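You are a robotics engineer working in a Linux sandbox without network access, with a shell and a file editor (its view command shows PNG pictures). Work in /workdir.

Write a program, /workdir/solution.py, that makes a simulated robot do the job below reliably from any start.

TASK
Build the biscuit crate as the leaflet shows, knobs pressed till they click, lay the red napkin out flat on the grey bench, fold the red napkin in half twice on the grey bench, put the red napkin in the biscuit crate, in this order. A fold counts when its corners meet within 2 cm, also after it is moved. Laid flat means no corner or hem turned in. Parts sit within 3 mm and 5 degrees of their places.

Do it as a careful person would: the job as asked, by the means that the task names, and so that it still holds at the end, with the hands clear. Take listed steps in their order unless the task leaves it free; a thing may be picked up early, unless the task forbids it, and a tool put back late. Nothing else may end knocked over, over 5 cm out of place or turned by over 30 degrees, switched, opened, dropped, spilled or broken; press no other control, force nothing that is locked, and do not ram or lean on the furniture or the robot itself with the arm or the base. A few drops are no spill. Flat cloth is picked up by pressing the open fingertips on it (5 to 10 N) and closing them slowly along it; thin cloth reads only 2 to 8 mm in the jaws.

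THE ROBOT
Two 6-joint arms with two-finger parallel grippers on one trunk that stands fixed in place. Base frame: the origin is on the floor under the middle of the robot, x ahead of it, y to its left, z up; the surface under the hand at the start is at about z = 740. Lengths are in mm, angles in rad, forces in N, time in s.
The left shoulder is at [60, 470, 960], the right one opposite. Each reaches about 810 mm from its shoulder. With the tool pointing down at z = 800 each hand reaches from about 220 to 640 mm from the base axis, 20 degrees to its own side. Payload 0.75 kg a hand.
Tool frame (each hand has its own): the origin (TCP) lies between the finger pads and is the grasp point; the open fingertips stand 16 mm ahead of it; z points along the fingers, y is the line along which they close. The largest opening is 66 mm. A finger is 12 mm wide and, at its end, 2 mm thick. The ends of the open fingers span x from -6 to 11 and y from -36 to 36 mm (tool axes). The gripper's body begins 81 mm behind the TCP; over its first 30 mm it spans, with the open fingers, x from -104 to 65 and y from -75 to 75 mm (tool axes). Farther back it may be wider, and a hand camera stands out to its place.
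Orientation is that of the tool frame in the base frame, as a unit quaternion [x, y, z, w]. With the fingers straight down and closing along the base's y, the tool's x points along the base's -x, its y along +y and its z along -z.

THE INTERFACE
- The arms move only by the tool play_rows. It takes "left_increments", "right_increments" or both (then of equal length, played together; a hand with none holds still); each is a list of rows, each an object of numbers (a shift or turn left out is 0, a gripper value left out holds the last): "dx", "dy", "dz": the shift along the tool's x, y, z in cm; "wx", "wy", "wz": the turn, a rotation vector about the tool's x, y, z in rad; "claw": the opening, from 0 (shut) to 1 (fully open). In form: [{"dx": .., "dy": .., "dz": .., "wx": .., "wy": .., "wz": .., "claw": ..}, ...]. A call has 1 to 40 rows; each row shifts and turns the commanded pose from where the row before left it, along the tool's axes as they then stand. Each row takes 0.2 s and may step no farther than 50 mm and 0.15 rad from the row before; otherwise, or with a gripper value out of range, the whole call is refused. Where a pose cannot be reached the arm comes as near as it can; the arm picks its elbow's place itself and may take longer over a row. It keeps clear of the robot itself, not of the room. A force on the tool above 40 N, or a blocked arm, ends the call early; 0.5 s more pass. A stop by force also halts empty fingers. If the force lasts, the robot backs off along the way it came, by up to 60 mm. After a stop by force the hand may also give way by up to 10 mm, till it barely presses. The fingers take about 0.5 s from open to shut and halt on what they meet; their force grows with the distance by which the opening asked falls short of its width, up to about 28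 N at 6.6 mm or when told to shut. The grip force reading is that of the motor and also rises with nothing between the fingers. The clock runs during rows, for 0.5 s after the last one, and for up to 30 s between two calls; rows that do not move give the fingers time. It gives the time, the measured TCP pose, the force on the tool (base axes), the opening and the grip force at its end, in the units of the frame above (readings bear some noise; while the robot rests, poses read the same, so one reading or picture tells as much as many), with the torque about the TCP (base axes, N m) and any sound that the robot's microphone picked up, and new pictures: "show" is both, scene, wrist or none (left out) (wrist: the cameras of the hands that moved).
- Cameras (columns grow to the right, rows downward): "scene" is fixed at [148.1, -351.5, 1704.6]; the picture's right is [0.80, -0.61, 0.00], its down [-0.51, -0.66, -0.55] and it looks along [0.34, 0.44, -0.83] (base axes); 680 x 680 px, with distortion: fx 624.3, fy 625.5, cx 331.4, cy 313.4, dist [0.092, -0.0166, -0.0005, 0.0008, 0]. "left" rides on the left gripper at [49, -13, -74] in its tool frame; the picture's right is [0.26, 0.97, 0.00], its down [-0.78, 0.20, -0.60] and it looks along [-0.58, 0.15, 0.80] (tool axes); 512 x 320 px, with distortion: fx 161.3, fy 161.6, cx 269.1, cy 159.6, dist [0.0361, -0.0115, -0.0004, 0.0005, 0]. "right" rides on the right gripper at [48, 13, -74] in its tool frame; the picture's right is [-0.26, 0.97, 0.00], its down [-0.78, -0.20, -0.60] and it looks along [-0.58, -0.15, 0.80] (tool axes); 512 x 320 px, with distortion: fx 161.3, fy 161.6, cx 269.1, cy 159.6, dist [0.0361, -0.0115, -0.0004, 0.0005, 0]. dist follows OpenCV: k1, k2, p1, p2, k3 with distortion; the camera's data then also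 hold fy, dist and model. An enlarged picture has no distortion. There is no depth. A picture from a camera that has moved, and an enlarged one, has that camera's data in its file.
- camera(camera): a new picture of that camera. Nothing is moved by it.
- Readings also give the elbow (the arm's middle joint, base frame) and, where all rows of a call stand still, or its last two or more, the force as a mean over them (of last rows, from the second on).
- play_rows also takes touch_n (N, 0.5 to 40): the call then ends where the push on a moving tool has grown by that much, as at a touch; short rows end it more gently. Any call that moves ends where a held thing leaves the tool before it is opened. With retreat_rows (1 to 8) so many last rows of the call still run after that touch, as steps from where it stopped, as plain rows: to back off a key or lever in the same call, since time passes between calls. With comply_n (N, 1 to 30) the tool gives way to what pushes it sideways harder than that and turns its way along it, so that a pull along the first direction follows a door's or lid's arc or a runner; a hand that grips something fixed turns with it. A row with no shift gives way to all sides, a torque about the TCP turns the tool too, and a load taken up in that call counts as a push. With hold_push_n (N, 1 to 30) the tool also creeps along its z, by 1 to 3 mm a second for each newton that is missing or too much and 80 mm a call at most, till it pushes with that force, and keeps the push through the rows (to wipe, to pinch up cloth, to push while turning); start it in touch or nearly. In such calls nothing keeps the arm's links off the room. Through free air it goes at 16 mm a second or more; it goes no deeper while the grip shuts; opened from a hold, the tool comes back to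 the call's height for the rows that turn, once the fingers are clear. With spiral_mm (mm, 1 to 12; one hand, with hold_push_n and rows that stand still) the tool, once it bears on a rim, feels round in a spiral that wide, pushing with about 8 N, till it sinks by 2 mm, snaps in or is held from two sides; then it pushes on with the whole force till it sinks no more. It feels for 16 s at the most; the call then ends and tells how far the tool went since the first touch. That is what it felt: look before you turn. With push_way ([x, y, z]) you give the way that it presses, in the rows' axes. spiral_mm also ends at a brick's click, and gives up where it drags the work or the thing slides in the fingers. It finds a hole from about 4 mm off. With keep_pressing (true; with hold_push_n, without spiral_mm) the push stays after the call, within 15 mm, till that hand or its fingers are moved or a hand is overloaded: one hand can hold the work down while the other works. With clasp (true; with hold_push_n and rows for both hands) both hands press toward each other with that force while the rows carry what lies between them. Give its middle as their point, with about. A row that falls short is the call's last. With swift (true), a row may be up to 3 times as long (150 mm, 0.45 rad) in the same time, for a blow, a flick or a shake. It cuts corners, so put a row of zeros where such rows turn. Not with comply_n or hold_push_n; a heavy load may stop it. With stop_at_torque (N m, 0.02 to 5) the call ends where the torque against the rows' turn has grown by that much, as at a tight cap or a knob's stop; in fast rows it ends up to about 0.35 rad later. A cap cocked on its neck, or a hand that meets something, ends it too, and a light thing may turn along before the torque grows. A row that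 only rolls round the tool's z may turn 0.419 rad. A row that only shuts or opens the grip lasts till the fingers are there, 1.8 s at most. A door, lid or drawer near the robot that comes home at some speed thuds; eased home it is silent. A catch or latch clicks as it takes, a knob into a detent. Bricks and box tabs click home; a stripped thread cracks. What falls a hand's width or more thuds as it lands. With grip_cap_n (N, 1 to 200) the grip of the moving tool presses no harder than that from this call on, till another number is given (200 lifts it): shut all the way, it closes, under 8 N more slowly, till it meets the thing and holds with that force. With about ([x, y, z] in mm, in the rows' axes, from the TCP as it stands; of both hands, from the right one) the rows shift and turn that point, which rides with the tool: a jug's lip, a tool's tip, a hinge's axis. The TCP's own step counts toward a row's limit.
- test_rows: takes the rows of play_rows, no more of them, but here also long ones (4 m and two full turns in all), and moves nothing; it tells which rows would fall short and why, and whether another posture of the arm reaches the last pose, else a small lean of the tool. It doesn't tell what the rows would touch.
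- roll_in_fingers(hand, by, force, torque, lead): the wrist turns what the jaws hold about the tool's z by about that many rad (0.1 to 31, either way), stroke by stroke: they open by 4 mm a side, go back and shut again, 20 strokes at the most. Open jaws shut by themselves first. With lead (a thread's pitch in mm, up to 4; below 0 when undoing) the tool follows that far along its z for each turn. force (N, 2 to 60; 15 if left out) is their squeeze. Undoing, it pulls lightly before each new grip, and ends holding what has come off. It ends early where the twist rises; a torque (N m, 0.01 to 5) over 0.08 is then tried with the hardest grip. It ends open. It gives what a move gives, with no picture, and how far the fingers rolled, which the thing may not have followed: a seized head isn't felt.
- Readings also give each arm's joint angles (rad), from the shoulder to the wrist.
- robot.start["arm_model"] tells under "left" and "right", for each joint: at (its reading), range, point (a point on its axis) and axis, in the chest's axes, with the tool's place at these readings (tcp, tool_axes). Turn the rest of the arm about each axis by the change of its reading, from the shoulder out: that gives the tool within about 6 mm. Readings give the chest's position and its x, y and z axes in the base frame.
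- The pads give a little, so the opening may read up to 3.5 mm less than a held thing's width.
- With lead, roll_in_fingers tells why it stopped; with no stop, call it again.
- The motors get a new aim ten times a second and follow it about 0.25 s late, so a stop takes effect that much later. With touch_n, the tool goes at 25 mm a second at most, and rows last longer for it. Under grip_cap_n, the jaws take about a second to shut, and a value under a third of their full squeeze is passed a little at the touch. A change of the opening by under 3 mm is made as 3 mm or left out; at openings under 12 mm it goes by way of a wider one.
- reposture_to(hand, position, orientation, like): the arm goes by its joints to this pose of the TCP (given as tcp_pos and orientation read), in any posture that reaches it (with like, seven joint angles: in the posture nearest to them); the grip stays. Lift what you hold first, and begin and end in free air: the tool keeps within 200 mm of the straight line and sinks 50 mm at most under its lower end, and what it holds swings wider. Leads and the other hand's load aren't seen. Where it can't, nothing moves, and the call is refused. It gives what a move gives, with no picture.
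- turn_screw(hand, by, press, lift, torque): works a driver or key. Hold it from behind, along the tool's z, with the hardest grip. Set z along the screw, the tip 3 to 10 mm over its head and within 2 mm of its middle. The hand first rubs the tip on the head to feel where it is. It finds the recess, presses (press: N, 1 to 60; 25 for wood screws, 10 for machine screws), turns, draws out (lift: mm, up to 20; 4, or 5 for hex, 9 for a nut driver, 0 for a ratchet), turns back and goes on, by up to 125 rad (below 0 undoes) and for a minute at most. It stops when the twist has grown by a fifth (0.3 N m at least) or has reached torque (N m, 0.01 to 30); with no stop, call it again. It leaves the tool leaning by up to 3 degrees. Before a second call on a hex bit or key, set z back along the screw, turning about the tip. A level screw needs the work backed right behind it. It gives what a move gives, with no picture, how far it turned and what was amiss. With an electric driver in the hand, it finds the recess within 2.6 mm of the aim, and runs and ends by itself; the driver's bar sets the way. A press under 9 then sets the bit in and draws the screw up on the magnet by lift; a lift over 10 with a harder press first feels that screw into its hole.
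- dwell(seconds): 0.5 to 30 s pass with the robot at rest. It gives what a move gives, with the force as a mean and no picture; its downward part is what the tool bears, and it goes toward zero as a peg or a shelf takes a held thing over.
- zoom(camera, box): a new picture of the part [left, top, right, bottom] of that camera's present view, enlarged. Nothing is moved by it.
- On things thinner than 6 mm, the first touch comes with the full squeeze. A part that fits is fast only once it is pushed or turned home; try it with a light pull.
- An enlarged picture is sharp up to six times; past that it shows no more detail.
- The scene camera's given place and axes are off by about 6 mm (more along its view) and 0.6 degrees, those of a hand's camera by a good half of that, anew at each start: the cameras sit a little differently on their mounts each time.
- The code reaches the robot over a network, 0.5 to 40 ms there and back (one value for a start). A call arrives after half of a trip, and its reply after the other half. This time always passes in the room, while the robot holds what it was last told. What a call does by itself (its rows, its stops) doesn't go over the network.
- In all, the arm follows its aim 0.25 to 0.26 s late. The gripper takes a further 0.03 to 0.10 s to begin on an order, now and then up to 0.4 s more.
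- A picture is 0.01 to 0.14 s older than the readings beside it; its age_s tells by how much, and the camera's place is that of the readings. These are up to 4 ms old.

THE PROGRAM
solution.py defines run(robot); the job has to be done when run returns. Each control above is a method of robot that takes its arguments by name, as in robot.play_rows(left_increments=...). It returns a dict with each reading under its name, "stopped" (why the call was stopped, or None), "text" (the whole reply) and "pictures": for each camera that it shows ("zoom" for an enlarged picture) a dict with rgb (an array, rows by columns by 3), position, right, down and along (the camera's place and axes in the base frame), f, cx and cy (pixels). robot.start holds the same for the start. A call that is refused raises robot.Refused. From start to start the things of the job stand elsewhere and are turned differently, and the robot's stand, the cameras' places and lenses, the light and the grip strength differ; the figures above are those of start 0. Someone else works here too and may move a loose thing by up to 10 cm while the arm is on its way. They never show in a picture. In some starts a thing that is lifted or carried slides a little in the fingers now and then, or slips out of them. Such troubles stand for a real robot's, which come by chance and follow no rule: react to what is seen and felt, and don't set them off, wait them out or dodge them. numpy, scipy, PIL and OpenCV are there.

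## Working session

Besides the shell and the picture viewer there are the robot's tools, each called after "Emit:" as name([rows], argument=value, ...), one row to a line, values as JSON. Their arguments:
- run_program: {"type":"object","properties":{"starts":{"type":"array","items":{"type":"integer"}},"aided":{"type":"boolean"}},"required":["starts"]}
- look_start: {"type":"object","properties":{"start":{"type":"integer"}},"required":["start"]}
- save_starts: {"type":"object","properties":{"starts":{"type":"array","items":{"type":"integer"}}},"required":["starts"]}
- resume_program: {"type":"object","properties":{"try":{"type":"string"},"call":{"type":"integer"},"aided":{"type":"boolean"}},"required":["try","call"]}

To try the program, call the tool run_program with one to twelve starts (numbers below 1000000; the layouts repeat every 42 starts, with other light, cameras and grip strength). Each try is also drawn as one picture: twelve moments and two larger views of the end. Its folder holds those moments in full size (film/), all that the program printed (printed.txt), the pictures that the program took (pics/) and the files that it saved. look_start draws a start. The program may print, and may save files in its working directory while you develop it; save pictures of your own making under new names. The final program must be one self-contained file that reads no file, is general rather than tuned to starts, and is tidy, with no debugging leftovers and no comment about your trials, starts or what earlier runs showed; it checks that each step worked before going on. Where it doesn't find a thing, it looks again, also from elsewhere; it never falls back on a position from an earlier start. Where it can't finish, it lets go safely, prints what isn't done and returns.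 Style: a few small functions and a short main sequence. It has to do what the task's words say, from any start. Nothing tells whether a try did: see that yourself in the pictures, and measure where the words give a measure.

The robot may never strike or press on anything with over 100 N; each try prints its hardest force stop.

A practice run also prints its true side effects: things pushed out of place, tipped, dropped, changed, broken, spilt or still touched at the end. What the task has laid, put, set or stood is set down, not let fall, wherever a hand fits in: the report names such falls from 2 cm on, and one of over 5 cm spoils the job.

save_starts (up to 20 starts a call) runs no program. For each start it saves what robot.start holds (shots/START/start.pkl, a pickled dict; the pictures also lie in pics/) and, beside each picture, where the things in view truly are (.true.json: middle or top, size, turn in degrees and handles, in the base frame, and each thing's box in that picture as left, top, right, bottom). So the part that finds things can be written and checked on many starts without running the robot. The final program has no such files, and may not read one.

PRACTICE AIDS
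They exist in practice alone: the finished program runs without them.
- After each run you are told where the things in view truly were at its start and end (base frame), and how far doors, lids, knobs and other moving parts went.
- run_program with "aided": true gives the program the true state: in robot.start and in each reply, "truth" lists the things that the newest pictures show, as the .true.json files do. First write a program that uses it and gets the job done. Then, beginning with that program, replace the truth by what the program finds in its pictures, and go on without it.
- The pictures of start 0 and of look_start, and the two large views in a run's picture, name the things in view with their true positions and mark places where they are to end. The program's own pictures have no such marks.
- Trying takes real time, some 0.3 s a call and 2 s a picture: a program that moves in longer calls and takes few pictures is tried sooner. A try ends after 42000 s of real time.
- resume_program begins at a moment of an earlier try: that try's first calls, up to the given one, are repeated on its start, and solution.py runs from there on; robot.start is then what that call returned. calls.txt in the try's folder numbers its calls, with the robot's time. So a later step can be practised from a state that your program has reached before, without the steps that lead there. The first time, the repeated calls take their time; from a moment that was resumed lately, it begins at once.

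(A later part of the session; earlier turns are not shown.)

```bash
cd /workdir; cat lib/l_cloth.py lib/dev.py exp/cl.py
```

```text
# ---------------------------------------------------------------- seeing the napkin

SIDE = 320.0                             # of the napkin
DOT = 1.5                                # mm to a pixel of the map
MAP = np.stack(np.meshgrid(np.arange(180, 800, DOT), np.arange(-620, 420, DOT), [BENCH + 1]), -1)[:, :, 0]


def disc(radius):
    return cv2.getStructuringElement(cv2.MORPH_ELLIPSE, (2 * int(radius / DOT) + 1,) * 2)


def from_above(cell, picture, eye):
    """What a picture shows of the bench, as maps: where the napkin is, where it is red, and where the view is free."""
    at = (picture.project(MAP, eye) - 0.5).astype(np.float32)
    flat = lambda image: cv2.remap(np.float32(image), at, None, cv2.INTER_LINEAR)
    hidden = (paint(cell.things, lambda p: picture.project(p, eye), eye, tuple(picture.size)) >= 0) | (picture.likeness("robot") > 0.5)
    free = flat(~ndimage.binary_dilation(ndimage.binary_opening(hidden, iterations=2), iterations=3)) > 0.99
    red = flat(picture.likeness("red")) * free
    cloth = (flat(picture.likeness("pink")) > 0.5) & free & (cv2.dilate(np.uint8(red > 0.5), disc(14)) > 0)
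    return cv2.morphologyEx(np.uint8(cloth), cv2.MORPH_CLOSE, disc(9)), red, free


class Look:
    """The napkin as seen from above. sign is 1 on it, -1 off it and 0 where no camera sees the bench."""

    def __init__(self, cell, views):
        cloth, red, free = (np.sum(maps, axis=0, dtype=np.float32) for maps in zip(*[from_above(cell, p, eye.T) for p, eye in views]))
        self.red, self.sign = red / np.maximum(free, 1), np.clip((2 * cloth - free) / np.maximum(free, 1), -1, 1)
        labels, count = ndimage.label((self.sign >= 0) & (cloth > 0))
        self.mask = labels == 1 + np.argmax(np.bincount(labels.ravel(), minlength=2)[1:])
        self.points = MAP[self.mask]
        self.area = len(self.points) * DOT ** 2
        self.views = views

    def corners(self, near=None, reach=30, radius=40):
        """The right-angled corners of the outline, the best first: how well each fits (up to 1), and its pose, x pointing into the napkin."""
        points = self.points if near is None else np.array([near])
        low, high = (np.clip((f(points, axis=0)[:2] + s * (reach + radius) - MAP[0, 0, :2]) / DOT, 0, None).astype(int) for f, s in ((np.min, -1), (np.max, 1)))
        window, r = np.s_[low[1]:high[1], low[0]:high[0]], int(radius / DOT)
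        ys, xs = np.mgrid[-r:r + 1, -r:r + 1] * DOT
        scores = []
        for angle in range(0, 360, 5):
            depth = np.minimum(*(xs * d[0] + ys * d[1] for d in (level(angle - 45), level(angle + 45))))
            inside, outside = ((np.hypot(xs, ys) < radius) & (s * depth > 0) & (s * depth < 12) for s in (1, -1))
            weights = np.float32(inside / inside.sum() - outside / outside.sum()) / 2
            scores.append(cv2.filter2D(self.sign[window], -1, weights, borderType=cv2.BORDER_CONSTANT))
        best, angles_ = np.max(scores, axis=0), 5 * np.argmax(scores, axis=0)
        peaks = (best > 0.6) & (best == ndimage.maximum_filter(best, int(40 / DOT)))
        found = [(float(s), frame(p, turn(Z, a))) for s, p, a in zip(best[peaks], MAP[window][peaks], angles_[peaks])]
        return sorted(found, key=lambda corner: -corner[0])


def eye_on(arm, target):
    """Turns a hand's camera on a place on the bench, from the hand's own side."""
    bearing = heading(arm.shoulder - target)
    poses = [aimed(arm, target, distance, bearing + turned, elevation)
             for distance, elevation in ((520, 52), (490, 52), (520, 45), (430, 62), (400, 72), (380, 85)) for turned in (0, 15, -15)]
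    arm.swing(next((T for T in poses if arm.posture(T) is not None and strain(arm.posture(T)) < 2), poses[0]))
    arm.grip(OPENING, 1)


def look_at(cell, arms, target, half=230):
    look = Look(cell, cell.views([target + block([-half, half], [-half, half], [0])], arms, scene=False))
    draw_look(look)
    return look


# ---------------------------------------------------------------- handling the napkin

def tips_at(point, R):
    """The tool pose with these axes that has the fingertips' lowest edge at a point."""
    return frame(point, R) @ frame([np.clip(25 * R[2, 0], -5.25, 5.25) - 3.75, 0, -TIP - 1])


def pinch_ways(cell, arm, spot, opening):
    """The ways to set the open fingertips on a spot, closing along its y: cost and tool pose."""
    hand, room_over = hand_points(opening), relief(cell.things)
    hand = hand[hand[:, 2] < -5]
    for flip, lean in itertools.product((0, 180), range(-40, 41, 5)):
        pose = tips_at(spot[:3, 3], spot[:3, :3] @ turn(Y, lean) @ pointing_down(flip))
        if room_over(apply(pose, hand)) > 8:
            yield (lean / 20) ** 2 + column(arm, pose, BENCH + 110)[0], pose


def hover(cell, arm, spot, opening):
    cost, pose = min(pinch_ways(cell, arm, spot, opening), key=lambda way: way[0], default=(np.inf, None))
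    log('hover', arm.side, cost, spot[:3, 3], None if pose is None else (pose[:3, 2], pose[:3, 0]))
    if not np.isfinite(cost):
        raise Failed(f"the napkin is out of the {arm.side} arm's reach")
    swing_over(arm, pose, BENCH + 110)
    return pose


def pinch(arm, pose, opening, force=6, rows=10):
    """Presses the open fingertips on the cloth and closes them slowly along it."""
    arm.move(shifted(pose, 14 * Z), width=opening, step=12, rest=1)
    arm.settle()
    arm.move(shifted(pose, -5 * Z), step=3, rest=2)
    rep(arm, ' touch')
    arm.move(shifted(arm.goal, (arm.pose[2, 3] - arm.goal[2, 3]) * Z), lead=False)
    arm.lean_on(-force * Z)
    rep(arm, ' press')
    arm.play([arm.goal] * (rows + 2), np.r_[np.linspace(opening, 0, rows), 0, 0], lead=False)
    rep(arm, ' shut')
    arm.lean_on(0 * Z)
    arm.move(shifted(arm.goal, 15 * Z), step=5, rest=1)
    rep(arm, ' up')
    return arm.width > 0.5


def spin_of(T):
    """How far the tool is turned about the upright, its lean aside."""
    axis = np.cross(T[:3, 2], -Z)
    upright = rotation(unit(axis) * np.arccos(np.clip(-T[2, 2], -1, 1))) @ T[:3, :3]
    return heading(-upright[:, 0])


def easy_pose(arm, point, yaw):
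    """A tool pose with the fingertips at a point, leaning no more than the arm needs to."""
    def cost(T):
        q = arm.posture(T, arm.q)
        return np.inf if q is None else strain(q) + 2 * (1 + T[2, 2])
    poses = [frame(point, pointing_down(yaw, lean, heading(point - arm.shoulder))) @ frame([-3.75, 0, -TIP]) for lean in range(0, 91, 5)]
    return min(poses, key=cost)


def carry(routes, step=20.0, yaws=None, rest=1, **options):
    """Takes the fingertips of one or both hands through their points, in step with each other."""
    paths = {arm: [arm.goal] for arm in routes}
    yaws = {arm: spin_of(arm.goal) for arm in routes} | (yaws or {})
    for points in zip(*routes.values()):
        steps = {arm: gap(paths[arm][-1], easy_pose(arm, np.array(p, float), yaws[arm])) for arm, p in zip(routes, points)}
        count = 1 + int(max(max(np.linalg.norm(d[:3]) / step, np.linalg.norm(d[3:]) / 0.09) for d in steps.values()))
        for arm, d in steps.items():
            start = paths[arm][-1]
            paths[arm] += [nudged(start, d * (i + 1) / count) for i in range(count)]
    return play({arm: path[1:] + path[-1:] * rest for arm, path in paths.items()}, **options)


def tip_of(arm):
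    return apply(arm.goal, [3.75, 0, TIP])


def let_go(*arms):
    play({arm: [arm.goal] * 4 for arm in arms}, 40)
    carry({arm: [tip_of(arm) + 70 * Z] for arm in arms}, step=12, rest=0)


import time, pickle, os
np.set_printoptions(precision=1, suppress=True, linewidth=200)
LOG = open('log.txt', 'w')
CLOCK = [0.0, 0]
def log(*a):
    print('%4.0f #%d' % tuple(CLOCK), *['%.2f' % x if isinstance(x, float) else x for x in a], file=LOG); LOG.flush()
class Spy:
    def __init__(s, robot): s.r = robot; s.start = robot.start; s.Refused = robot.Refused
    def __getattr__(s, n):
        f = getattr(s.r, n)
        def g(**k):
            CLOCK[1] += 1
            r = f(**k)
            if 'clock' in r: CLOCK[0] = r['clock']
            if r.get('stopped'): log('   STOP', n, r['stopped'][:150])
            for l in r.get('text', '').split('\n'):
                if 'sound' in l or 'hear' in l: log('   SOUND', l[:150])
            return r
        return g
def rep(a, tag=''):
    g = gap(a.goal, a.pose)
    log(tag, a.side[0], 'p', a.pose[:3, 3], 'err', g[:3], np.degrees(g[3:]), 'F', a.force, 'w', a.width)
def truths(robot, cam='scene'):
    return robot.camera(camera=cam).get('truth', [])
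def truth(robot, name, cam='scene'):
    return [t for t in truths(robot, cam) if t['name'] == name]
def true_frame(t,z=740,dyaw=90):
    return frame([*t['centre'][:2],z],turn(Z,t['yaw']+dyaw))
def deg(g): return np.r_[g[:3], np.degrees(g[3:])]
def draw(name, views, things, others=()):
    ims=[]
    for pic, eye in views:
        im = pic.rgb.copy()
        for t in things:
            pts,px,n,free=visible_edges(t,list(things)+[o for o in others if o not in things],pic,eye.T,False)
            for p,f in zip(px,free):
                x,y=p.astype(int); im[y:y+2,x:x+2]=(0,255,255) if f else (0,0,255)
        k=400/im.shape[0]
        ims.append(cv2.resize(im,None,fx=k,fy=k,interpolation=cv2.INTER_AREA if k<1 else cv2.INTER_CUBIC))
    cv2.imwrite('v%04d_%s.jpg' % (CLOCK[1], name), np.hstack(ims)[..., ::-1])
def checkpoint(cell, name):
    import copy
    r = cell.robot
    for o in (cell, cell.scene, *cell.arms, *[a.camera for a in cell.arms]): o.robot = None
    shapes = {id(globals()[n]): n for n in ('BASE', 'RAIL', 'RED', 'CREAM', 'GREEN', 'KNOB', 'RACK')}
    state = dict(call=CLOCK[1], scene_eye=cell.scene_eye, things=[(t.T, shapes[id(t.shape)], cell.built.get(t)) for t in cell.things],
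                 arms=[{k: v for k, v in a.__dict__.items() if k not in ('camera', 'robot', 'holding')} for a in cell.arms], start=r.start)
    for o in (cell, cell.scene, *cell.arms, *[a.camera for a in cell.arms]): o.robot = r
    pickle.dump(state, open(name + '.pkl', 'wb')); log('CHECKPOINT', name)
def restore(robot, path):
    state = pickle.load(open(path, 'rb'))
    robot.start = state['start']; CLOCK[1] = state['call']
    cell = Cell(robot); cell.scene_eye = state['scene_eye']
    for a, d in zip(cell.arms, state['arms']): a.__dict__.update(d)
    for T, n, place in state['things']:
        t = Guess(T, globals()[n]); cell.things.append(t)
        if place is not None: cell.built[t] = place
        if n == 'BASE': cell.base = t
        if n == 'RACK': cell.rack = t
    return cell
def draw_look(look, name='look', corners=None):
    ims = []
    for pic, eye in look.views:
        at = (pic.project(MAP, eye.T) - 0.5).astype(np.float32)
        ims.append(cv2.remap(pic.rgb, at, None, cv2.INTER_LINEAR))
    m = np.uint8(np.dstack([look.sign * 100 + 128] * 3)); m[look.mask, 0] = 255
    ims.append(m)
    px = lambda p: tuple(int(v) for v in (p[:2] - MAP[0, 0, :2]) / DOT)
    if look.area > 0:
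        for s, T in (look.corners() if corners is None else corners):
            for im in ims:
                for a in (-45, 45): cv2.line(im, px(T[:3, 3]), px(apply(T, 30 * level(a))), (0, 0, 255) if s > 0.85 else (0, 200, 0), 1)
        c = px(look.points.mean(0)); h = 170
        x0, y0 = np.clip(c[0] - h, 0, MAP.shape[1] - 2 * h), np.clip(c[1] - h, 0, MAP.shape[0] - 2 * h)
        ims = [im[y0:y0 + 2 * h, x0:x0 + 2 * h] for im in ims]
    ims = [np.ascontiguousarray(im.transpose(1, 0, 2)[::-1, ::-1]) for im in ims]
    cv2.imwrite('v%04d_%s.jpg' % (CLOCK[1], name), np.hstack(ims)[..., ::-1])
    pickle.dump([dict(rgb=p.rgb, f=p.f, centre=p.centre, eye=e.T, white=p.white) for p, e in look.views], open('v%04d_%s.pkl' % (CLOCK[1], name), 'wb'))
def nap(robot, tag='', box=None):
    r = robot.camera(camera='scene')
    cv2.imwrite('v%04d_s_%s.jpg' % (CLOCK[1], tag), np.asarray(r['pictures']['scene']['rgb'])[..., ::-1])
    for t in r.get('truth', []):
        if 'napkin' in t['name']:
            log('   NAP', tag, np.array(t['own_corners']).astype(int).tolist(), t['lies_open'], t['top_z']); return t


def true_corners(robot, look, tag='', least=0.7):
    t = nap(robot, tag)
    C = np.array(t['own_corners']) if t else np.zeros((0, 3))
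    out = []
    for s, T in look.corners():
        d = np.linalg.norm(C - T[:3, 3], axis=1) if len(C) else [0]
        if s > least: log('    corner %.2f' % s, T[:2, 3], heading(T[:, 0]), 'true', int(np.argmin(d)), min(d))
        if min(d) < 25 and s > least: out.append((s, T, int(np.argmin(d))))
    return out


def snap(arm, at, tag, half=55):
    pic = arm.camera.shoot(arm.camera.box_round(np.asarray(at) + block([-half, half], [-half, half], [0, 25]), arm.eye(arm.joints), 0))
    cv2.imwrite('p%04d_%s.jpg' % (CLOCK[1], tag), pic.rgb[..., ::-1])


def tuck_pose(cell, arm, outer, inward, opening, tilt, leans=range(-40, 41, 5), flips=(0, 180)):
    """outer: where the outer fingertip goes; inward: heading along which it closes."""
    hand, room_over = hand_points(opening), relief(cell.things)
    hand = hand[hand[:, 2] < -5]
    ways = []
    for flip, lean in itertools.product(flips, leans):
        R = turn(Z, inward - 90) @ turn(X, tilt) @ turn(Y, lean) @ pointing_down(flip)
        pose = tips_at(np.r_[outer[:2], BENCH + 1 + opening / 2 * np.radians(abs(tilt))] + (opening / 2 + 1) * level(inward), R)
        if room_over(apply(pose, hand)) > 8:
            ways.append(((lean / 20) ** 2 + column(arm, pose, BENCH + 110)[0], pose))
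    cost, pose = min(ways, key=lambda w: w[0])
    log('tuck', arm.side, cost, outer, inward, pose[:3, 2], pose[:3, 0])
    return pose


def tuck(poses, inwards, opening, force=6, travel=0.5, rows=6, eye=None, tag=''):
    arms = list(poses)
    play({a: line(a.goal, shifted(poses[a], 14 * Z), step=200)[-1:] if 0 else [nudged(a.goal, gap(a.goal, shifted(poses[a], 14 * Z)) * k) for k in np.r_[np.linspace(0.12, 1, 8), 1]] for a in arms}, opening)
    for a in arms: a.settle()
    play({a: [shifted(poses[a], h * Z) for h in (11, 8, 5, 2, -1, -4, -5, -5, -5)] for a in arms})
    for a in arms:
        rep(a, ' touch')
        a.move(shifted(a.goal, (a.pose[2, 3] - a.goal[2, 3]) * Z), lead=False)
        a.lean_on(-force * Z)
        rep(a, ' press')
    if eye: snap(eye, tip_of(arms[0]), tag + 'press')
    starts = {a: a.goal for a in arms}
    ks = np.r_[np.linspace(1 / rows, 1, rows), 1, 1]
    ok = play({a: [shifted(starts[a], k * travel * opening * level(inwards[a])) for k in ks] for a in arms}, opening * (1 - ks), lead=False)
    if not ok:
        for a in arms: a.lean_on(-force * Z)
        play({a: [a.goal] * 3 for a in arms}, 0, lead=False)
    for a in arms: rep(a, ' shut')
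    if eye: snap(eye, tip_of(arms[0]), tag + 'shut')
    for a in arms: a.lean_on(0 * Z)
    play({a: [shifted(a.goal, h * Z) for h in (4, 8, 14, 20, 20)] for a in arms}, 0)
    for a in arms: rep(a, ' up')
    if eye: snap(eye, tip_of(arms[0]), tag + 'up')
    return all(a.width > 0.5 for a in arms)


def take(cell, arm, outer, inward, opening=36, tilt=1.5, force=6, travel=0.5, eye=None, tag='', **k):
    pose = tuck_pose(cell, arm, outer, inward, opening, tilt, **k)
    swing_over(arm, pose, BENCH + 110)
    return tuck({arm: pose}, {arm: inward}, opening, force, travel, eye=eye, tag=tag)


def held_at(arm, point, inward, lean=None, toward=None):
    yaw = inward - 90 * arm.inner
    if lean is None:
        return easy_pose(arm, np.array(point, float), yaw)
    return frame(point, pointing_down(yaw, lean, inward if toward is None else toward)) @ frame([-3.75, 0, -TIP])


def glide(routes, step=16.0, rest=1, **options):
    paths = {arm: [arm.goal] for arm in routes}
    for poses in zip(*routes.values()):
        ends = {arm: (paths[arm][-1] @ frame([3.75, 0, TIP]), T @ frame([3.75, 0, TIP])) for arm, T in zip(routes, poses)}
        steps = {arm: gap(*pair) for arm, pair in ends.items()}
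        count = 1 + int(max(max(np.linalg.norm(d[:3]) / step, np.linalg.norm(d[3:]) / 0.09) for d in steps.values()))
        for arm, d in steps.items():
            paths[arm] += [nudged(ends[arm][0], d * (i + 1) / count) @ frame([-3.75, 0, -TIP]) for i in range(count)]
    return play({arm: path[1:] + path[-1:] * rest for arm, path in paths.items()}, **options)


def outline(look):
    c = max(cv2.findContours(np.uint8(look.mask), cv2.RETR_EXTERNAL, cv2.CHAIN_APPROX_NONE)[0], key=len)[:, 0]
    return ndimage.gaussian_filter1d(MAP[c[:, 1], c[:, 0]], 2, axis=0, mode='wrap')


def hem_point(look, tip, along=100):
    pts = outline(look)
    pts = np.roll(pts, -np.argmin(np.linalg.norm(pts - tip, axis=1)), axis=0)
    found = []
    for side, run in ((1, pts), (-1, pts[::-1])):
        far = np.linalg.norm(run - run[0], axis=1)
        a, b, c = (np.argmax(far > d) for d in (15, along, along + 50))
        d = unit(run[c] - run[a])
        bend = np.abs(np.cross(run[a:c] - run[a], d)[:, 2]).max()
        normal = np.cross(Z, unit(run[b + 12] - run[b - 12]))
        normal *= np.sign(normal @ (look.points[np.linalg.norm(look.points - run[b], axis=1) < 30].mean(0) - run[b]))
        found.append((bend, run[b], heading(normal)))
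        log('  hem', found[-1])
    return min(found, key=lambda f: f[0])[1:]


def untuck(inwards, opening=36, force=4, travel=0.5, rows=6, eye=None, tag=''):
    arms = list(inwards)
    for a in arms: a.settle()
    starts = {a: shifted(a.goal, (BENCH + 1 - tip_of(a)[2]) * Z) for a in arms}
    play({a: [shifted(starts[a], h * Z) for h in (11, 8, 5, 2, -1, -4, -5, -5, -5)] for a in arms}, 0)
    for a in arms:
        a.move(shifted(a.goal, (a.pose[2, 3] - a.goal[2, 3]) * Z), lead=False)
        a.lean_on(-force * Z)
        rep(a, ' down')
    if eye: snap(eye, tip_of(arms[0]), tag + 'down')
    starts = {a: a.goal for a in arms}
    ks = np.r_[np.linspace(1 / rows, 1, rows), 1, 1]
    play({a: [shifted(starts[a], -k * travel * opening * level(inwards[a])) for k in ks] for a in arms}, opening * ks, lead=False)
    for a in arms: rep(a, ' open')
    for a in arms: a.lean_on(0 * Z)
    play({a: [shifted(a.goal, h * Z) for h in (4, 10, 20, 35, 50, 70, 90)] for a in arms})


def note_inner(arm, inward):
    arm.inner = np.sign(arm.goal[:3, 1] @ level(inward))


def box_corners(look):
    """far left, far right, near right, near left; x pointing in"""
    pts = cv2.boxPoints(cv2.minAreaRect(np.float32(look.points[:, :2])))
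    pts = np.c_[pts, np.full(4, BENCH + 1)]
    mid = pts.mean(0)
    pts = pts[[np.argmax((pts - mid) @ level(a)) for a in (45, -45, -135, 135)]]
    return [frame(p, turn(Z, heading(unit(pts[i - 1] - p) + unit(pts[(i + 1) % 4] - p)))) for i, p in enumerate(pts)]


def refine(look, C, reach=25):
    near = [(s, T) for s, T in look.corners(C[:3, 3], reach) if np.linalg.norm(T[:3, 3] - C[:3, 3]) < reach and abs(wrap(heading(T[:, 0]) - heading(C[:, 0]))) < 30]
    log('  refine', C[:2, 3], heading(C[:, 0]), [(round(s, 2), T[:2, 3], heading(T[:, 0])) for s, T in near[:1]])
    return near[0][1] if near else C


def take_two(cell, corners, opening=36, edge=14, force=8, **k):
    poses, inwards = {}, {}
    for arm, C in corners.items():
        swing_over(arm, tuck_pose(cell, arm, apply(C, [edge, 0, 0]), heading(C[:, 0]), opening, 0), BENCH + 110); arm.grip(66, 2)
    for arm, C in corners.items():
        C = refine(look_at(cell, [arm], C[:3, 3], 90), C)
        inwards[arm] = heading(C[:, 0])
        flip = 0 if arm.goal[:3, 1] @ C[:3, 0] > 0 else 180
        poses[arm] = tuck_pose(cell, arm, apply(C, [edge, 0, 0]), inwards[arm], opening, 0, flips=[flip])
    ok = tuck(poses, inwards, opening, force, 0, **k)
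    for arm in corners: note_inner(arm, inwards[arm])
    return ok


def quad(look):
    """Corners by lines fitted to the four sides: far left, far right, near right, near left."""
    pts = outline(look)
    seen = ndimage.minimum_filter(np.abs(look.sign) > 0, 7) | (ndimage.maximum_filter(look.sign < 0, 7))
    ij = np.round((pts[:, :2] - MAP[0, 0, :2]) / DOT).astype(int)
    pts = pts[ndimage.maximum_filter(look.sign < 0, 7)[ij[:, 1], ij[:, 0]]][:, :2]
    C = np.array([c[:2, 3] for c in box_corners(look)])
    for reach in (30, 15, 8):
        lines = []
        for a, b in zip(C, np.roll(C, -1, 0)):
            d = unit(b - a); n = np.array([-d[1], d[0]])
            s, t = (pts - a) @ d, (pts - a) @ n
            use = (np.abs(t) < reach) & (s > 10) & (s < np.linalg.norm(b - a) - 10)
            vx, vy, x, y = cv2.fitLine(np.float32(pts[use]), cv2.DIST_L1, 0, 0.01, 0.01).ravel()
            lines.append(np.cross([x, y, 1], [x + vx, y + vy, 1]))
        C = np.array([np.cross(lines[i - 1], lines[i]) for i in range(4)]); C = C[:, :2] / C[:, 2:]
    log('  quad', C.ravel(), np.linalg.norm(C - np.roll(C, -1, 0), axis=1))
    return np.c_[C, np.full(4, BENCH + 1)]


def gaps(robot, tag):
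    C = np.array(nap(robot, tag)['own_corners'])
    log('      gaps', [round(float(np.linalg.norm(C[i] - C[j]))) for i, j in ((0, 1), (0, 2), (0, 3), (1, 2), (1, 3), (2, 3))])


def between(A, B, count):
    return [nudged(A, gap(A, B) * (i + 1) / count) for i in range(count)]


def bear(arms, force):
    """Has the tools, which rest on the bench, press on it with this force."""
    aims = {}
    for arm in arms:
        start = arm.aim
        goal = shifted(arm.goal, (arm.pose[2, 3] - arm.goal[2, 3]) * Z)
        arm.aims([goal], False); arm.goal = goal
        aims[arm] = [start] + between(start, arm.leaning(-force * Z), 5)
    send({arm: [arm.goal] for arm in arms}, {arm: a + a[-1:] for arm, a in aims.items()})


def touch_down(poses, width, force):
    play({a: between(a.goal, shifted(T, 12 * Z), 6) + [shifted(T, 12 * Z)] for a, T in poses.items()}, width)
    for a in poses: a.settle()
    play({a: [shifted(T, h * Z) for h in (9, 6, 3, 0, -3, -5, -5)] for a, T in poses.items()})
    bear(poses, force)


def lift_off(arms, heights=(4, 9, 15, 22, 22), width=None):
    for a in arms: a.trim = np.zeros(6)
    return play({a: [shifted(a.goal, h * Z) for h in heights] for a in arms}, width)


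def pinch2(poses, opening, force=6, rows=1, **options):
    touch_down(poses, opening, force)
    for a in poses: rep(a, ' press')
    for _ in range(3):
        if play({a: [a.goal] * (rows + 1) for a in poses}, np.r_[opening * (1 - np.linspace(1 / rows, 1, rows)), 0], lead=False, **options): break
        bear(poses, force); rows = 1
    w = [a.width for a in poses]
    lift_off(poses, width=0)
    log('PINCH', opening, force, options, w, [a.width for a in poses])
    return all(a.width > 0.5 for a in poses)


def spread(inwards, opening, force=3, travel=0.5):
    poses = {a: shifted(a.goal, (BENCH + 1 - tip_of(a)[2]) * Z) for a in inwards}
    touch_down(poses, 0, force)
    ks = np.r_[np.linspace(0.2, 1, 5), 1]
    play({a: [shifted(a.goal, -k * travel * opening * level(i)) for k in ks] for a, i in inwards.items()}, opening * ks, lead=False)
    lift_off(inwards, (4, 10, 20, 35, 50))


def pinch3(poses, inwards, opening, force=3, travel=0.5, rows=10, eye=None, tag='', **options):
    touch_down(poses, opening, force)
    for a in poses: rep(a, ' press')
    if eye: [snap(a, tip_of(a), tag + 'press', 45) for a in poses]
    ks = np.r_[np.linspace(1 / rows, 1, rows), 1, 1]
    starts = {a: a.goal for a in poses}
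    for _ in range(4):
        if play({a: [shifted(starts[a], k * travel * opening * level(inwards[a])) for k in ks] for a in poses}, opening * (1 - ks), lead=False, **options): break
        bear(poses, force); ks = ks[opening * (1 - ks) <= max(max(a.width for a in poses) - 3, 0)]
    w = [a.width for a in poses]
    lift_off(poses, (4, 9, 15, 22, 32, 45, 45), width=0)
    log('PINCH', tag, opening, force, options, w, [a.width for a in poses])
    if eye: [snap(a, tip_of(a) - 20 * Z, tag + 'up', 55) for a in poses]
    return all(a.width > 0.5 for a in poses)
```

```bash
cd /workdir; cat lib/f_parts.py lib/i_find.py lib/j_crate.py
```

```text
# ---------------------------------------------------------------- the parts of the crate

FLOOR, POST_TOP, PEG_TOP, PITCH = 8.0, 58.6, 77.6, 115.0     # heights over the bench; grooves and pegs lie at +-PITCH


def base_shape():
    plate = np.vstack([block([-125.5, 125.5], [-125.5, 125.5], [0, FLOOR]), block([-126, 126], [-126, 126], [0.5, 7.5])])
    ribs = [slab([(a, FLOOR), (b, FLOOR), (a, POST_TOP - 4), (b, POST_TOP - 4), (a + 1.5, POST_TOP), (b - 1.5, POST_TOP)],
                 [104, 110]) for a, b in ((104, 111.6), (118.4, 126))]
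    post = [block([110, 126], [110, 126], [FLOOR, POST_TOP]), *ribs, *(rib[:, [1, 0, 2]] for rib in ribs),
            lathe([(3.9, POST_TOP), (3.9, PEG_TOP - 3), (2.8, PEG_TOP)], (PITCH, PITCH))]
    return Shape("wood", [plate] + [solid @ turn(Z, 90 * k).T for k in range(4) for solid in post])


def side_shape(colour):
    arch = slab([(90 * np.cos(a), 50 + 22 * np.sin(a)) for a in np.linspace(0, np.pi, 25)], [-3, 3])
    return Shape(colour, [block([-109, 109], [-3, 3], [0, 50])] + [arch] * (colour == "cream"))


def rail_shape():
    leg = [(46.8, 8), (37.3, 8), (37.3, 32)] + [(35.5 + 11.3 * np.cos(a), 30.7 + 11.3 * np.sin(a)) for a in np.linspace(0, np.pi / 2, 5)]
    solids = [block([-126, 126], [-11, 11], [0, 8]), block([-37.5, 37.5], [-6, 6], [32, 42])]
    return Shape("brown", solids + [slab([(s * x, z) for x, z in leg], [-6, 6]) for s in (1, -1)],
                 holes=[(np.array([s * PITCH, 0, 8]), 4.35) for s in (1, -1)])


BASE, RAIL = base_shape(), rail_shape()
RED, CREAM, GREEN = map(side_shape, ("red", "cream", "green"))
KNOB = Shape("red", [lathe([(8.8, 0), (8.8, 10.7)]), lathe([(8.8, 10.7), (11, 15.4), (11, 20), (7.8, 26), (3, 28)])])
BULB = np.array([0, 0, 17.7])            # the middle of a knob's head
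RACK = Shape("grey", [block([-121, 121], [-68, 68], [0, 11.5])])
BOARD = Shape("grey", [block([-185, 135], [-75, 150], [-8, 0]), block([-100, 100], [75, 150], [0, 12])]
              + [lathe([(3, 0), (3, 8)], (-165, 37.5 + y), 8) for y in (-80, -27, 27, 80)], spacing=50)


# ---------------------------------------------------------------- finding the parts

KIT = ((GREEN, -90, 8), (CREAM, -55, 8), (RED, -20, 8), (GREEN, 15, 8), (RAIL, 53, 20), (RAIL, 96, 20))   # as they stand on their board


def survey(cell):
    """Finds the base and the board of parts, and with them the scene camera's true place."""
    picture = cell.scene.shoot()
    base = Guess(frame([450, 100, BENCH]), BASE)
    parts = [Guess(frame([475, 400 + y, BENCH + z]), shape) for shape, y, z in KIT]
    rack = Guess(parts[1].T @ frame(17.5 * Y), RACK)
    scores = search(picture, picture.eye, [base], 250, range(-45, 45, 3)), search(picture, picture.eye, parts + [rack], 220, range(-30, 31, 3))
    cell.things = [base, *parts, rack]
    views = cell.views([base.corners, np.vstack([p.corners for p in parts])], trust=25)
    for reaches in (NEAR, CLOSE):
        base.expect(base.T, (8, 8, 0), (0, 0, 3))
        for part in parts:
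            part.expect(part.T, (8, 8, 0), (0.2, 0, 2))
        cell.fit(views, [base, *parts], reaches)
    rack.T = parts[1].T @ frame(17.5 * Y)
    cell.scene_eye = views[0][1].T
    draw('survey', views, cell.things[:-1], cell.things)
    log('survey', *scores, [round(t.share, 2) for t in cell.things], deg(gap(views[0][1].prior, views[0][1].T)))
    cell.base, cell.rack = base, rack
    cell.left.wall = max(cell.left.wall, parts[-1].T[1, 3] + 100)
    return parts


# ---------------------------------------------------------------- sides and rails

CRATE_AT = frame([398, 72, BENCH], turn(Z, -3))      # where the left arm reaches all of the crate
CARRY = BENCH + 165                                  # with the tool this high, what it carries clears the crate


def strain(q):
    """How awkward a posture is: near a joint's end, with the elbow stretched, or with the wrist straight."""
    room = np.minimum(q - LIMITS[:, 0], LIMITS[:, 1] - q)
    return 10 * np.maximum(0.25 - room, 0).sum() + 3 * max(1.0 - q[2], 0) + 6 * max(0.5 - abs(q[4]), 0) + 0.5 * (q[4] < 0) + 0.1 * abs(q[5])


def column(arm, T, top):
    """The strain of going straight down to T from the height top, and the posture up there."""
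    start = arm.posture(T)
    postures = None if start is None else arm.postures(line(T, shifted(T, (top - T[2, 3]) * Z), step=45), start)
    return (np.inf, None) if postures is None else (max(map(strain, [start] + postures)), postures[-1])


def swing_over(arm, T, top):
    cost, q = column(arm, T, top)
    if q is None:
        raise Failed(f"the {arm.side} arm cannot reach {T[:3, 3].round()}")
    arm.swing(shifted(T, (top - T[2, 3]) * Z), q)


def grip_height(part):
    return 35.0 if part.shape is RAIL else part.shape.corners[:, 2].max() - 9


def wall_holds(part):
    """The ways to hold a side or a rail in its middle, leaning along it, each with a cost."""
    return [((lean / 18) ** 2, frame(grip_height(part) * Z, turn(Y, lean) @ pointing_down(flip)) @ frame(-3 * X))
            for flip in (0, 180) for lean in range(-40, 41, 5)]


def cheapest(arm, ways):
    """Of ways (cost, tool pose at the start, at the end, ...), the one that is easiest for the arm."""
    def effort(way):
        (a, first), (b, last) = (column(arm, T, max(CARRY, T[2, 3] + 50)) for T in way[1:3])
        return way[0] + a + b + (0.3 * np.abs(first - last).max() if np.isfinite(a + b) else 0)
    cost, best = min(((effort(way), way) for way in ways), key=lambda pair: pair[0])
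    log('plan', cost, best[0])
    if not np.isfinite(cost):
        raise Failed(f"a part of the crate is out of the {arm.side} arm's reach")
    return best


def watch_from(cell, bearing):
    """Turns a hand's camera on the crate: the left one from the left, else the right one."""
    cell.watcher = cell.left if bearing > 0 else cell.right
    poses = [aimed(cell.watcher, cell.base.T[:3, 3] + 40 * Z, distance, bearing, elevation) for distance, elevation in ((400, 36), (450, 55), (560, 40))]
    cell.watcher.swing(next((T for T in poses if cell.watcher.posture(T) is not None), poses[0]))


def find_crate(cell):
    """Checks that the crate is where it was, and looks for it if it is not."""
    base, arm = cell.base, cell.watcher
    for attempt in range(4):
        before = base.expect(base.T, (8, 8, 0), (0, 0, 3)).T
        cell.fit(cell.views([base.corners], cell.arms if attempt > 1 else [arm], scene=attempt > 0), [base], (12,) + NEAR)
        log('crate', attempt, base.share, deg(gap(before, base.T))[[0, 1, 5]])
        if base.share > 0.3:
            return cell.place_crate(base.T)
        cell.place_crate(before)
        picture, eye = (arm.camera.shoot(), arm.eye(arm.joints)) if attempt == 1 else (cell.scene.shoot(), cell.scene_eye)
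        search(picture, eye, [base, *cell.built], 140, range(-45, 45, 3))
    raise Failed("the crate is not to be seen")


def crate_holds(cell):
    """Where the crate, as far as it is built, can be held to draw it along."""
    if not cell.built:
        return [(0, frame([-PITCH, y, 45], pointing_down(yaw))) for y in (-PITCH, PITCH) for yaw in (0, 90, -90)]
    tops = {tuple(place[:2, 3]): (part, place) for part, place in cell.built.items() if part.shape is not KNOB}
    return [(cost, place @ hold) for part, place in tops.values() for cost, hold in wall_holds(part)]


def move_crate(cell, arm, goal):
    """Draws the crate over the bench, going past the goal by as much as it lags."""
    base = cell.base
    arrived = lambda: np.all(np.abs(gap(base.T, goal)[[0, 1, 5]]) < [9, 9, 0.1])
    for _ in range(4):
        log('move', deg(gap(base.T, goal))[[0, 1, 5]])
        if arrived():
            return
        hold = cheapest(arm, [(cost, base.T @ hold, goal @ hold, hold) for cost, hold in crate_holds(cell)])[3]
        swing_over(arm, base.T @ hold, CARRY + 15)
        arm.move(shifted(base.T @ hold, 60 * Z), width=46, rest=1)
        before = base.T
        find_crate(cell)
        if np.linalg.norm(gap(before, base.T)[:3]) < 8:
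            arm.move(base.T @ hold, step=8, rest=1)
            arm.grip(0, 4)
            rep(arm, 'post')
            for _ in range(4 if arm.width > 3 else 0):
                start = arm.goal @ inv(hold)
                arm.play([T @ hold for T in line(start, nudged(start, gap(base.T, goal) * [1, 1, 0, 0, 0, 1]), step=5)])
                cell.place_crate(frame((arm.pose @ inv(hold))[:3, 3] * [1, 1, 0] + BENCH * Z, goal[:3, :3]))
                find_crate(cell)
                log('  dragged', deg(gap(base.T, goal))[[0, 1, 5]], arm.force)
                if arrived():
                    break
            arm.relax()
            arm.grip(46)
        arm.rise(CARRY + 15)
        find_crate(cell)
    raise Failed("the crate does not come to where it is needed")


def take_part(cell, part, hold, opening):
    """Lifts a side or a rail off the board. Gives the tool's pose on it."""
    arm = cell.left
    swing_over(arm, part.T @ hold, CARRY)
    arm.move(shifted(part.T @ hold, 55 * Z), width=opening, rest=1)
    arm.settle()
    part.expect(part.T, (3, 3, 0), (0.2, 0, 1))
    views = cell.views([part.corners], [arm], scene=False)
    cell.fit(views, [part])
    draw('take', views, [part], cell.things)
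    log('take', part.share, deg(gap(part.prior, part.T)))
    arm.move(shifted(part.T @ hold, 35 * Z), part.T @ hold, step=8, rest=1)
    arm.grip(0, 4)
    rep(arm, 'shut')
    hold = inv(part.T) @ arm.pose
    hold[1, 3] = 0
    arm.move(shifted(arm.goal, 25 * Z), step=6)
    arm.rise(CARRY + 25)
    rep(arm, 'lifted')
    return hold


def watch_part(cell, part, hold):
    """Looks at the part in the left hand and at the crate. Gives the tool's pose on the part."""
    arm, base = cell.left, cell.base
    arm.read(cell.robot.dwell(seconds=0.5))
    if arm.width < 2.5:
        raise Failed("a part has slipped out of the fingers")
    part.expect(arm.pose @ inv(hold), (4, 1, 4), (0.7, 3, 0.7))
    base.expect(base.T, (3, 3, 0), (0, 0, 1))
    ends = [apply(part.T, block([x - 25, x + 25], [-20, 20], [-50, 40])) for x in (-105, 105)]
    views = cell.views(ends + [np.vstack([part.corners, base.corners])], [cell.right], scene=False)
    cell.fit(views, [part, base])
    cell.place_crate(base.T)
    draw('watch', views, [part, base], cell.things)
    log('  watch', part.share, base.share, 'part', deg(gap(part.prior, part.T)), 'base', deg(gap(base.prior, base.T))[[0, 1, 5]], 'err', gap(arm.goal, arm.pose)[:3], 'F', arm.force)
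    return inv(part.T) @ arm.pose


def misfit(part, seat):
    """How far each end of a side or a rail is from its place, in the place's axes."""
    ends = np.array([-PITCH * X, PITCH * X])
    return apply(inv(seat) @ part.T, ends) - ends


def wiggle(arm, radius, twist):
    T = arm.goal
    circles = [np.r_[radius * min(1, a / 540) * level(a), 0, 0, twist * np.sin(np.radians(0.6 * a))] for a in range(0, 1080, 45)]
    arm.play([nudged(T, step) for step in circles] + [T, T], lead=False)


def fit_part(cell, part, place, bearing):
    """Takes a side or a rail from the board and lowers it into its place (given in the base's frame)."""
    arm = cell.left
    opening, entry = (28, PEG_TOP - POST_TOP) if part.shape is RAIL else (20, POST_TOP - FLOOR)
    places = (place, place @ frame(R=turn(Z, 180)))
    hold, place = cheapest(arm, [(cost, part.T @ hold, cell.base.T @ p @ hold, hold, p) for cost, hold in wall_holds(part) for p in places])[3:]
    hold = take_part(cell, part, hold, opening)
    watch_from(cell, bearing)
    over = lambda up: shifted(cell.base.T @ place @ hold, up * Z)
    highest = lambda: misfit(part, cell.base.T @ place)[:, 2].max()
    swing_over(arm, over(0), max(CARRY, over(PEG_TOP - place[2, 3] + 35)[2, 3]))
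    for attempt in range(5):
        for up, step in ((PEG_TOP - place[2, 3] + 14, 8), (entry + 6, 4)):
            arm.move(over(arm.goal[2, 3] - over(0)[2, 3] - 5), over(up), step=step, rest=1)
            arm.settle()
            hold = watch_part(cell, part, hold)
            log('   misfit', up, misfit(part, cell.base.T @ place).ravel())
        arm.move(over(entry + 4), over(entry - 10), step=2, rest=2)
        hold = watch_part(cell, part, hold)
        log('   misfit in', misfit(part, cell.base.T @ place).ravel())
        if highest() > entry - 4.5:
            wiggle(arm, 2.5, 0.01)
            hold = watch_part(cell, part, hold)
            log('   misfit wiggled', misfit(part, cell.base.T @ place).ravel())
        if highest() <= entry - 4.5:
            arm.move(over(entry - 13), over(-4), step=4, rest=2)
            hold = watch_part(cell, part, hold)
            log('   misfit down', misfit(part, cell.base.T @ place).ravel())
            if highest() < 2.5:
                break
        arm.rise(over(PEG_TOP - place[2, 3] + 35)[2, 3], step=6)
    else:
        raise Failed("a side or a rail does not go into its place")
    arm.relax(1)
    arm.grip(opening + 4)
    arm.rise(CARRY)
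    cell.built[part] = place
    cell.place_crate(cell.base.T)


def build_walls(cell, parts):
    green, cream, red, other_green, rail, other_rail = parts
    for part, x, y in ((cream, 1, 0), (red, -1, 0), (green, 0, 1), (other_green, 0, -1), (rail, 0, 1), (other_rail, 0, -1)):
        log('== part', part.shape.colour, x, y)
        place = frame([x * PITCH, y * PITCH, POST_TOP if part.shape is RAIL else FLOOR], turn(Z, 90 * x))
        fit_part(cell, part, place, -70 if x < 0 else -110)
```

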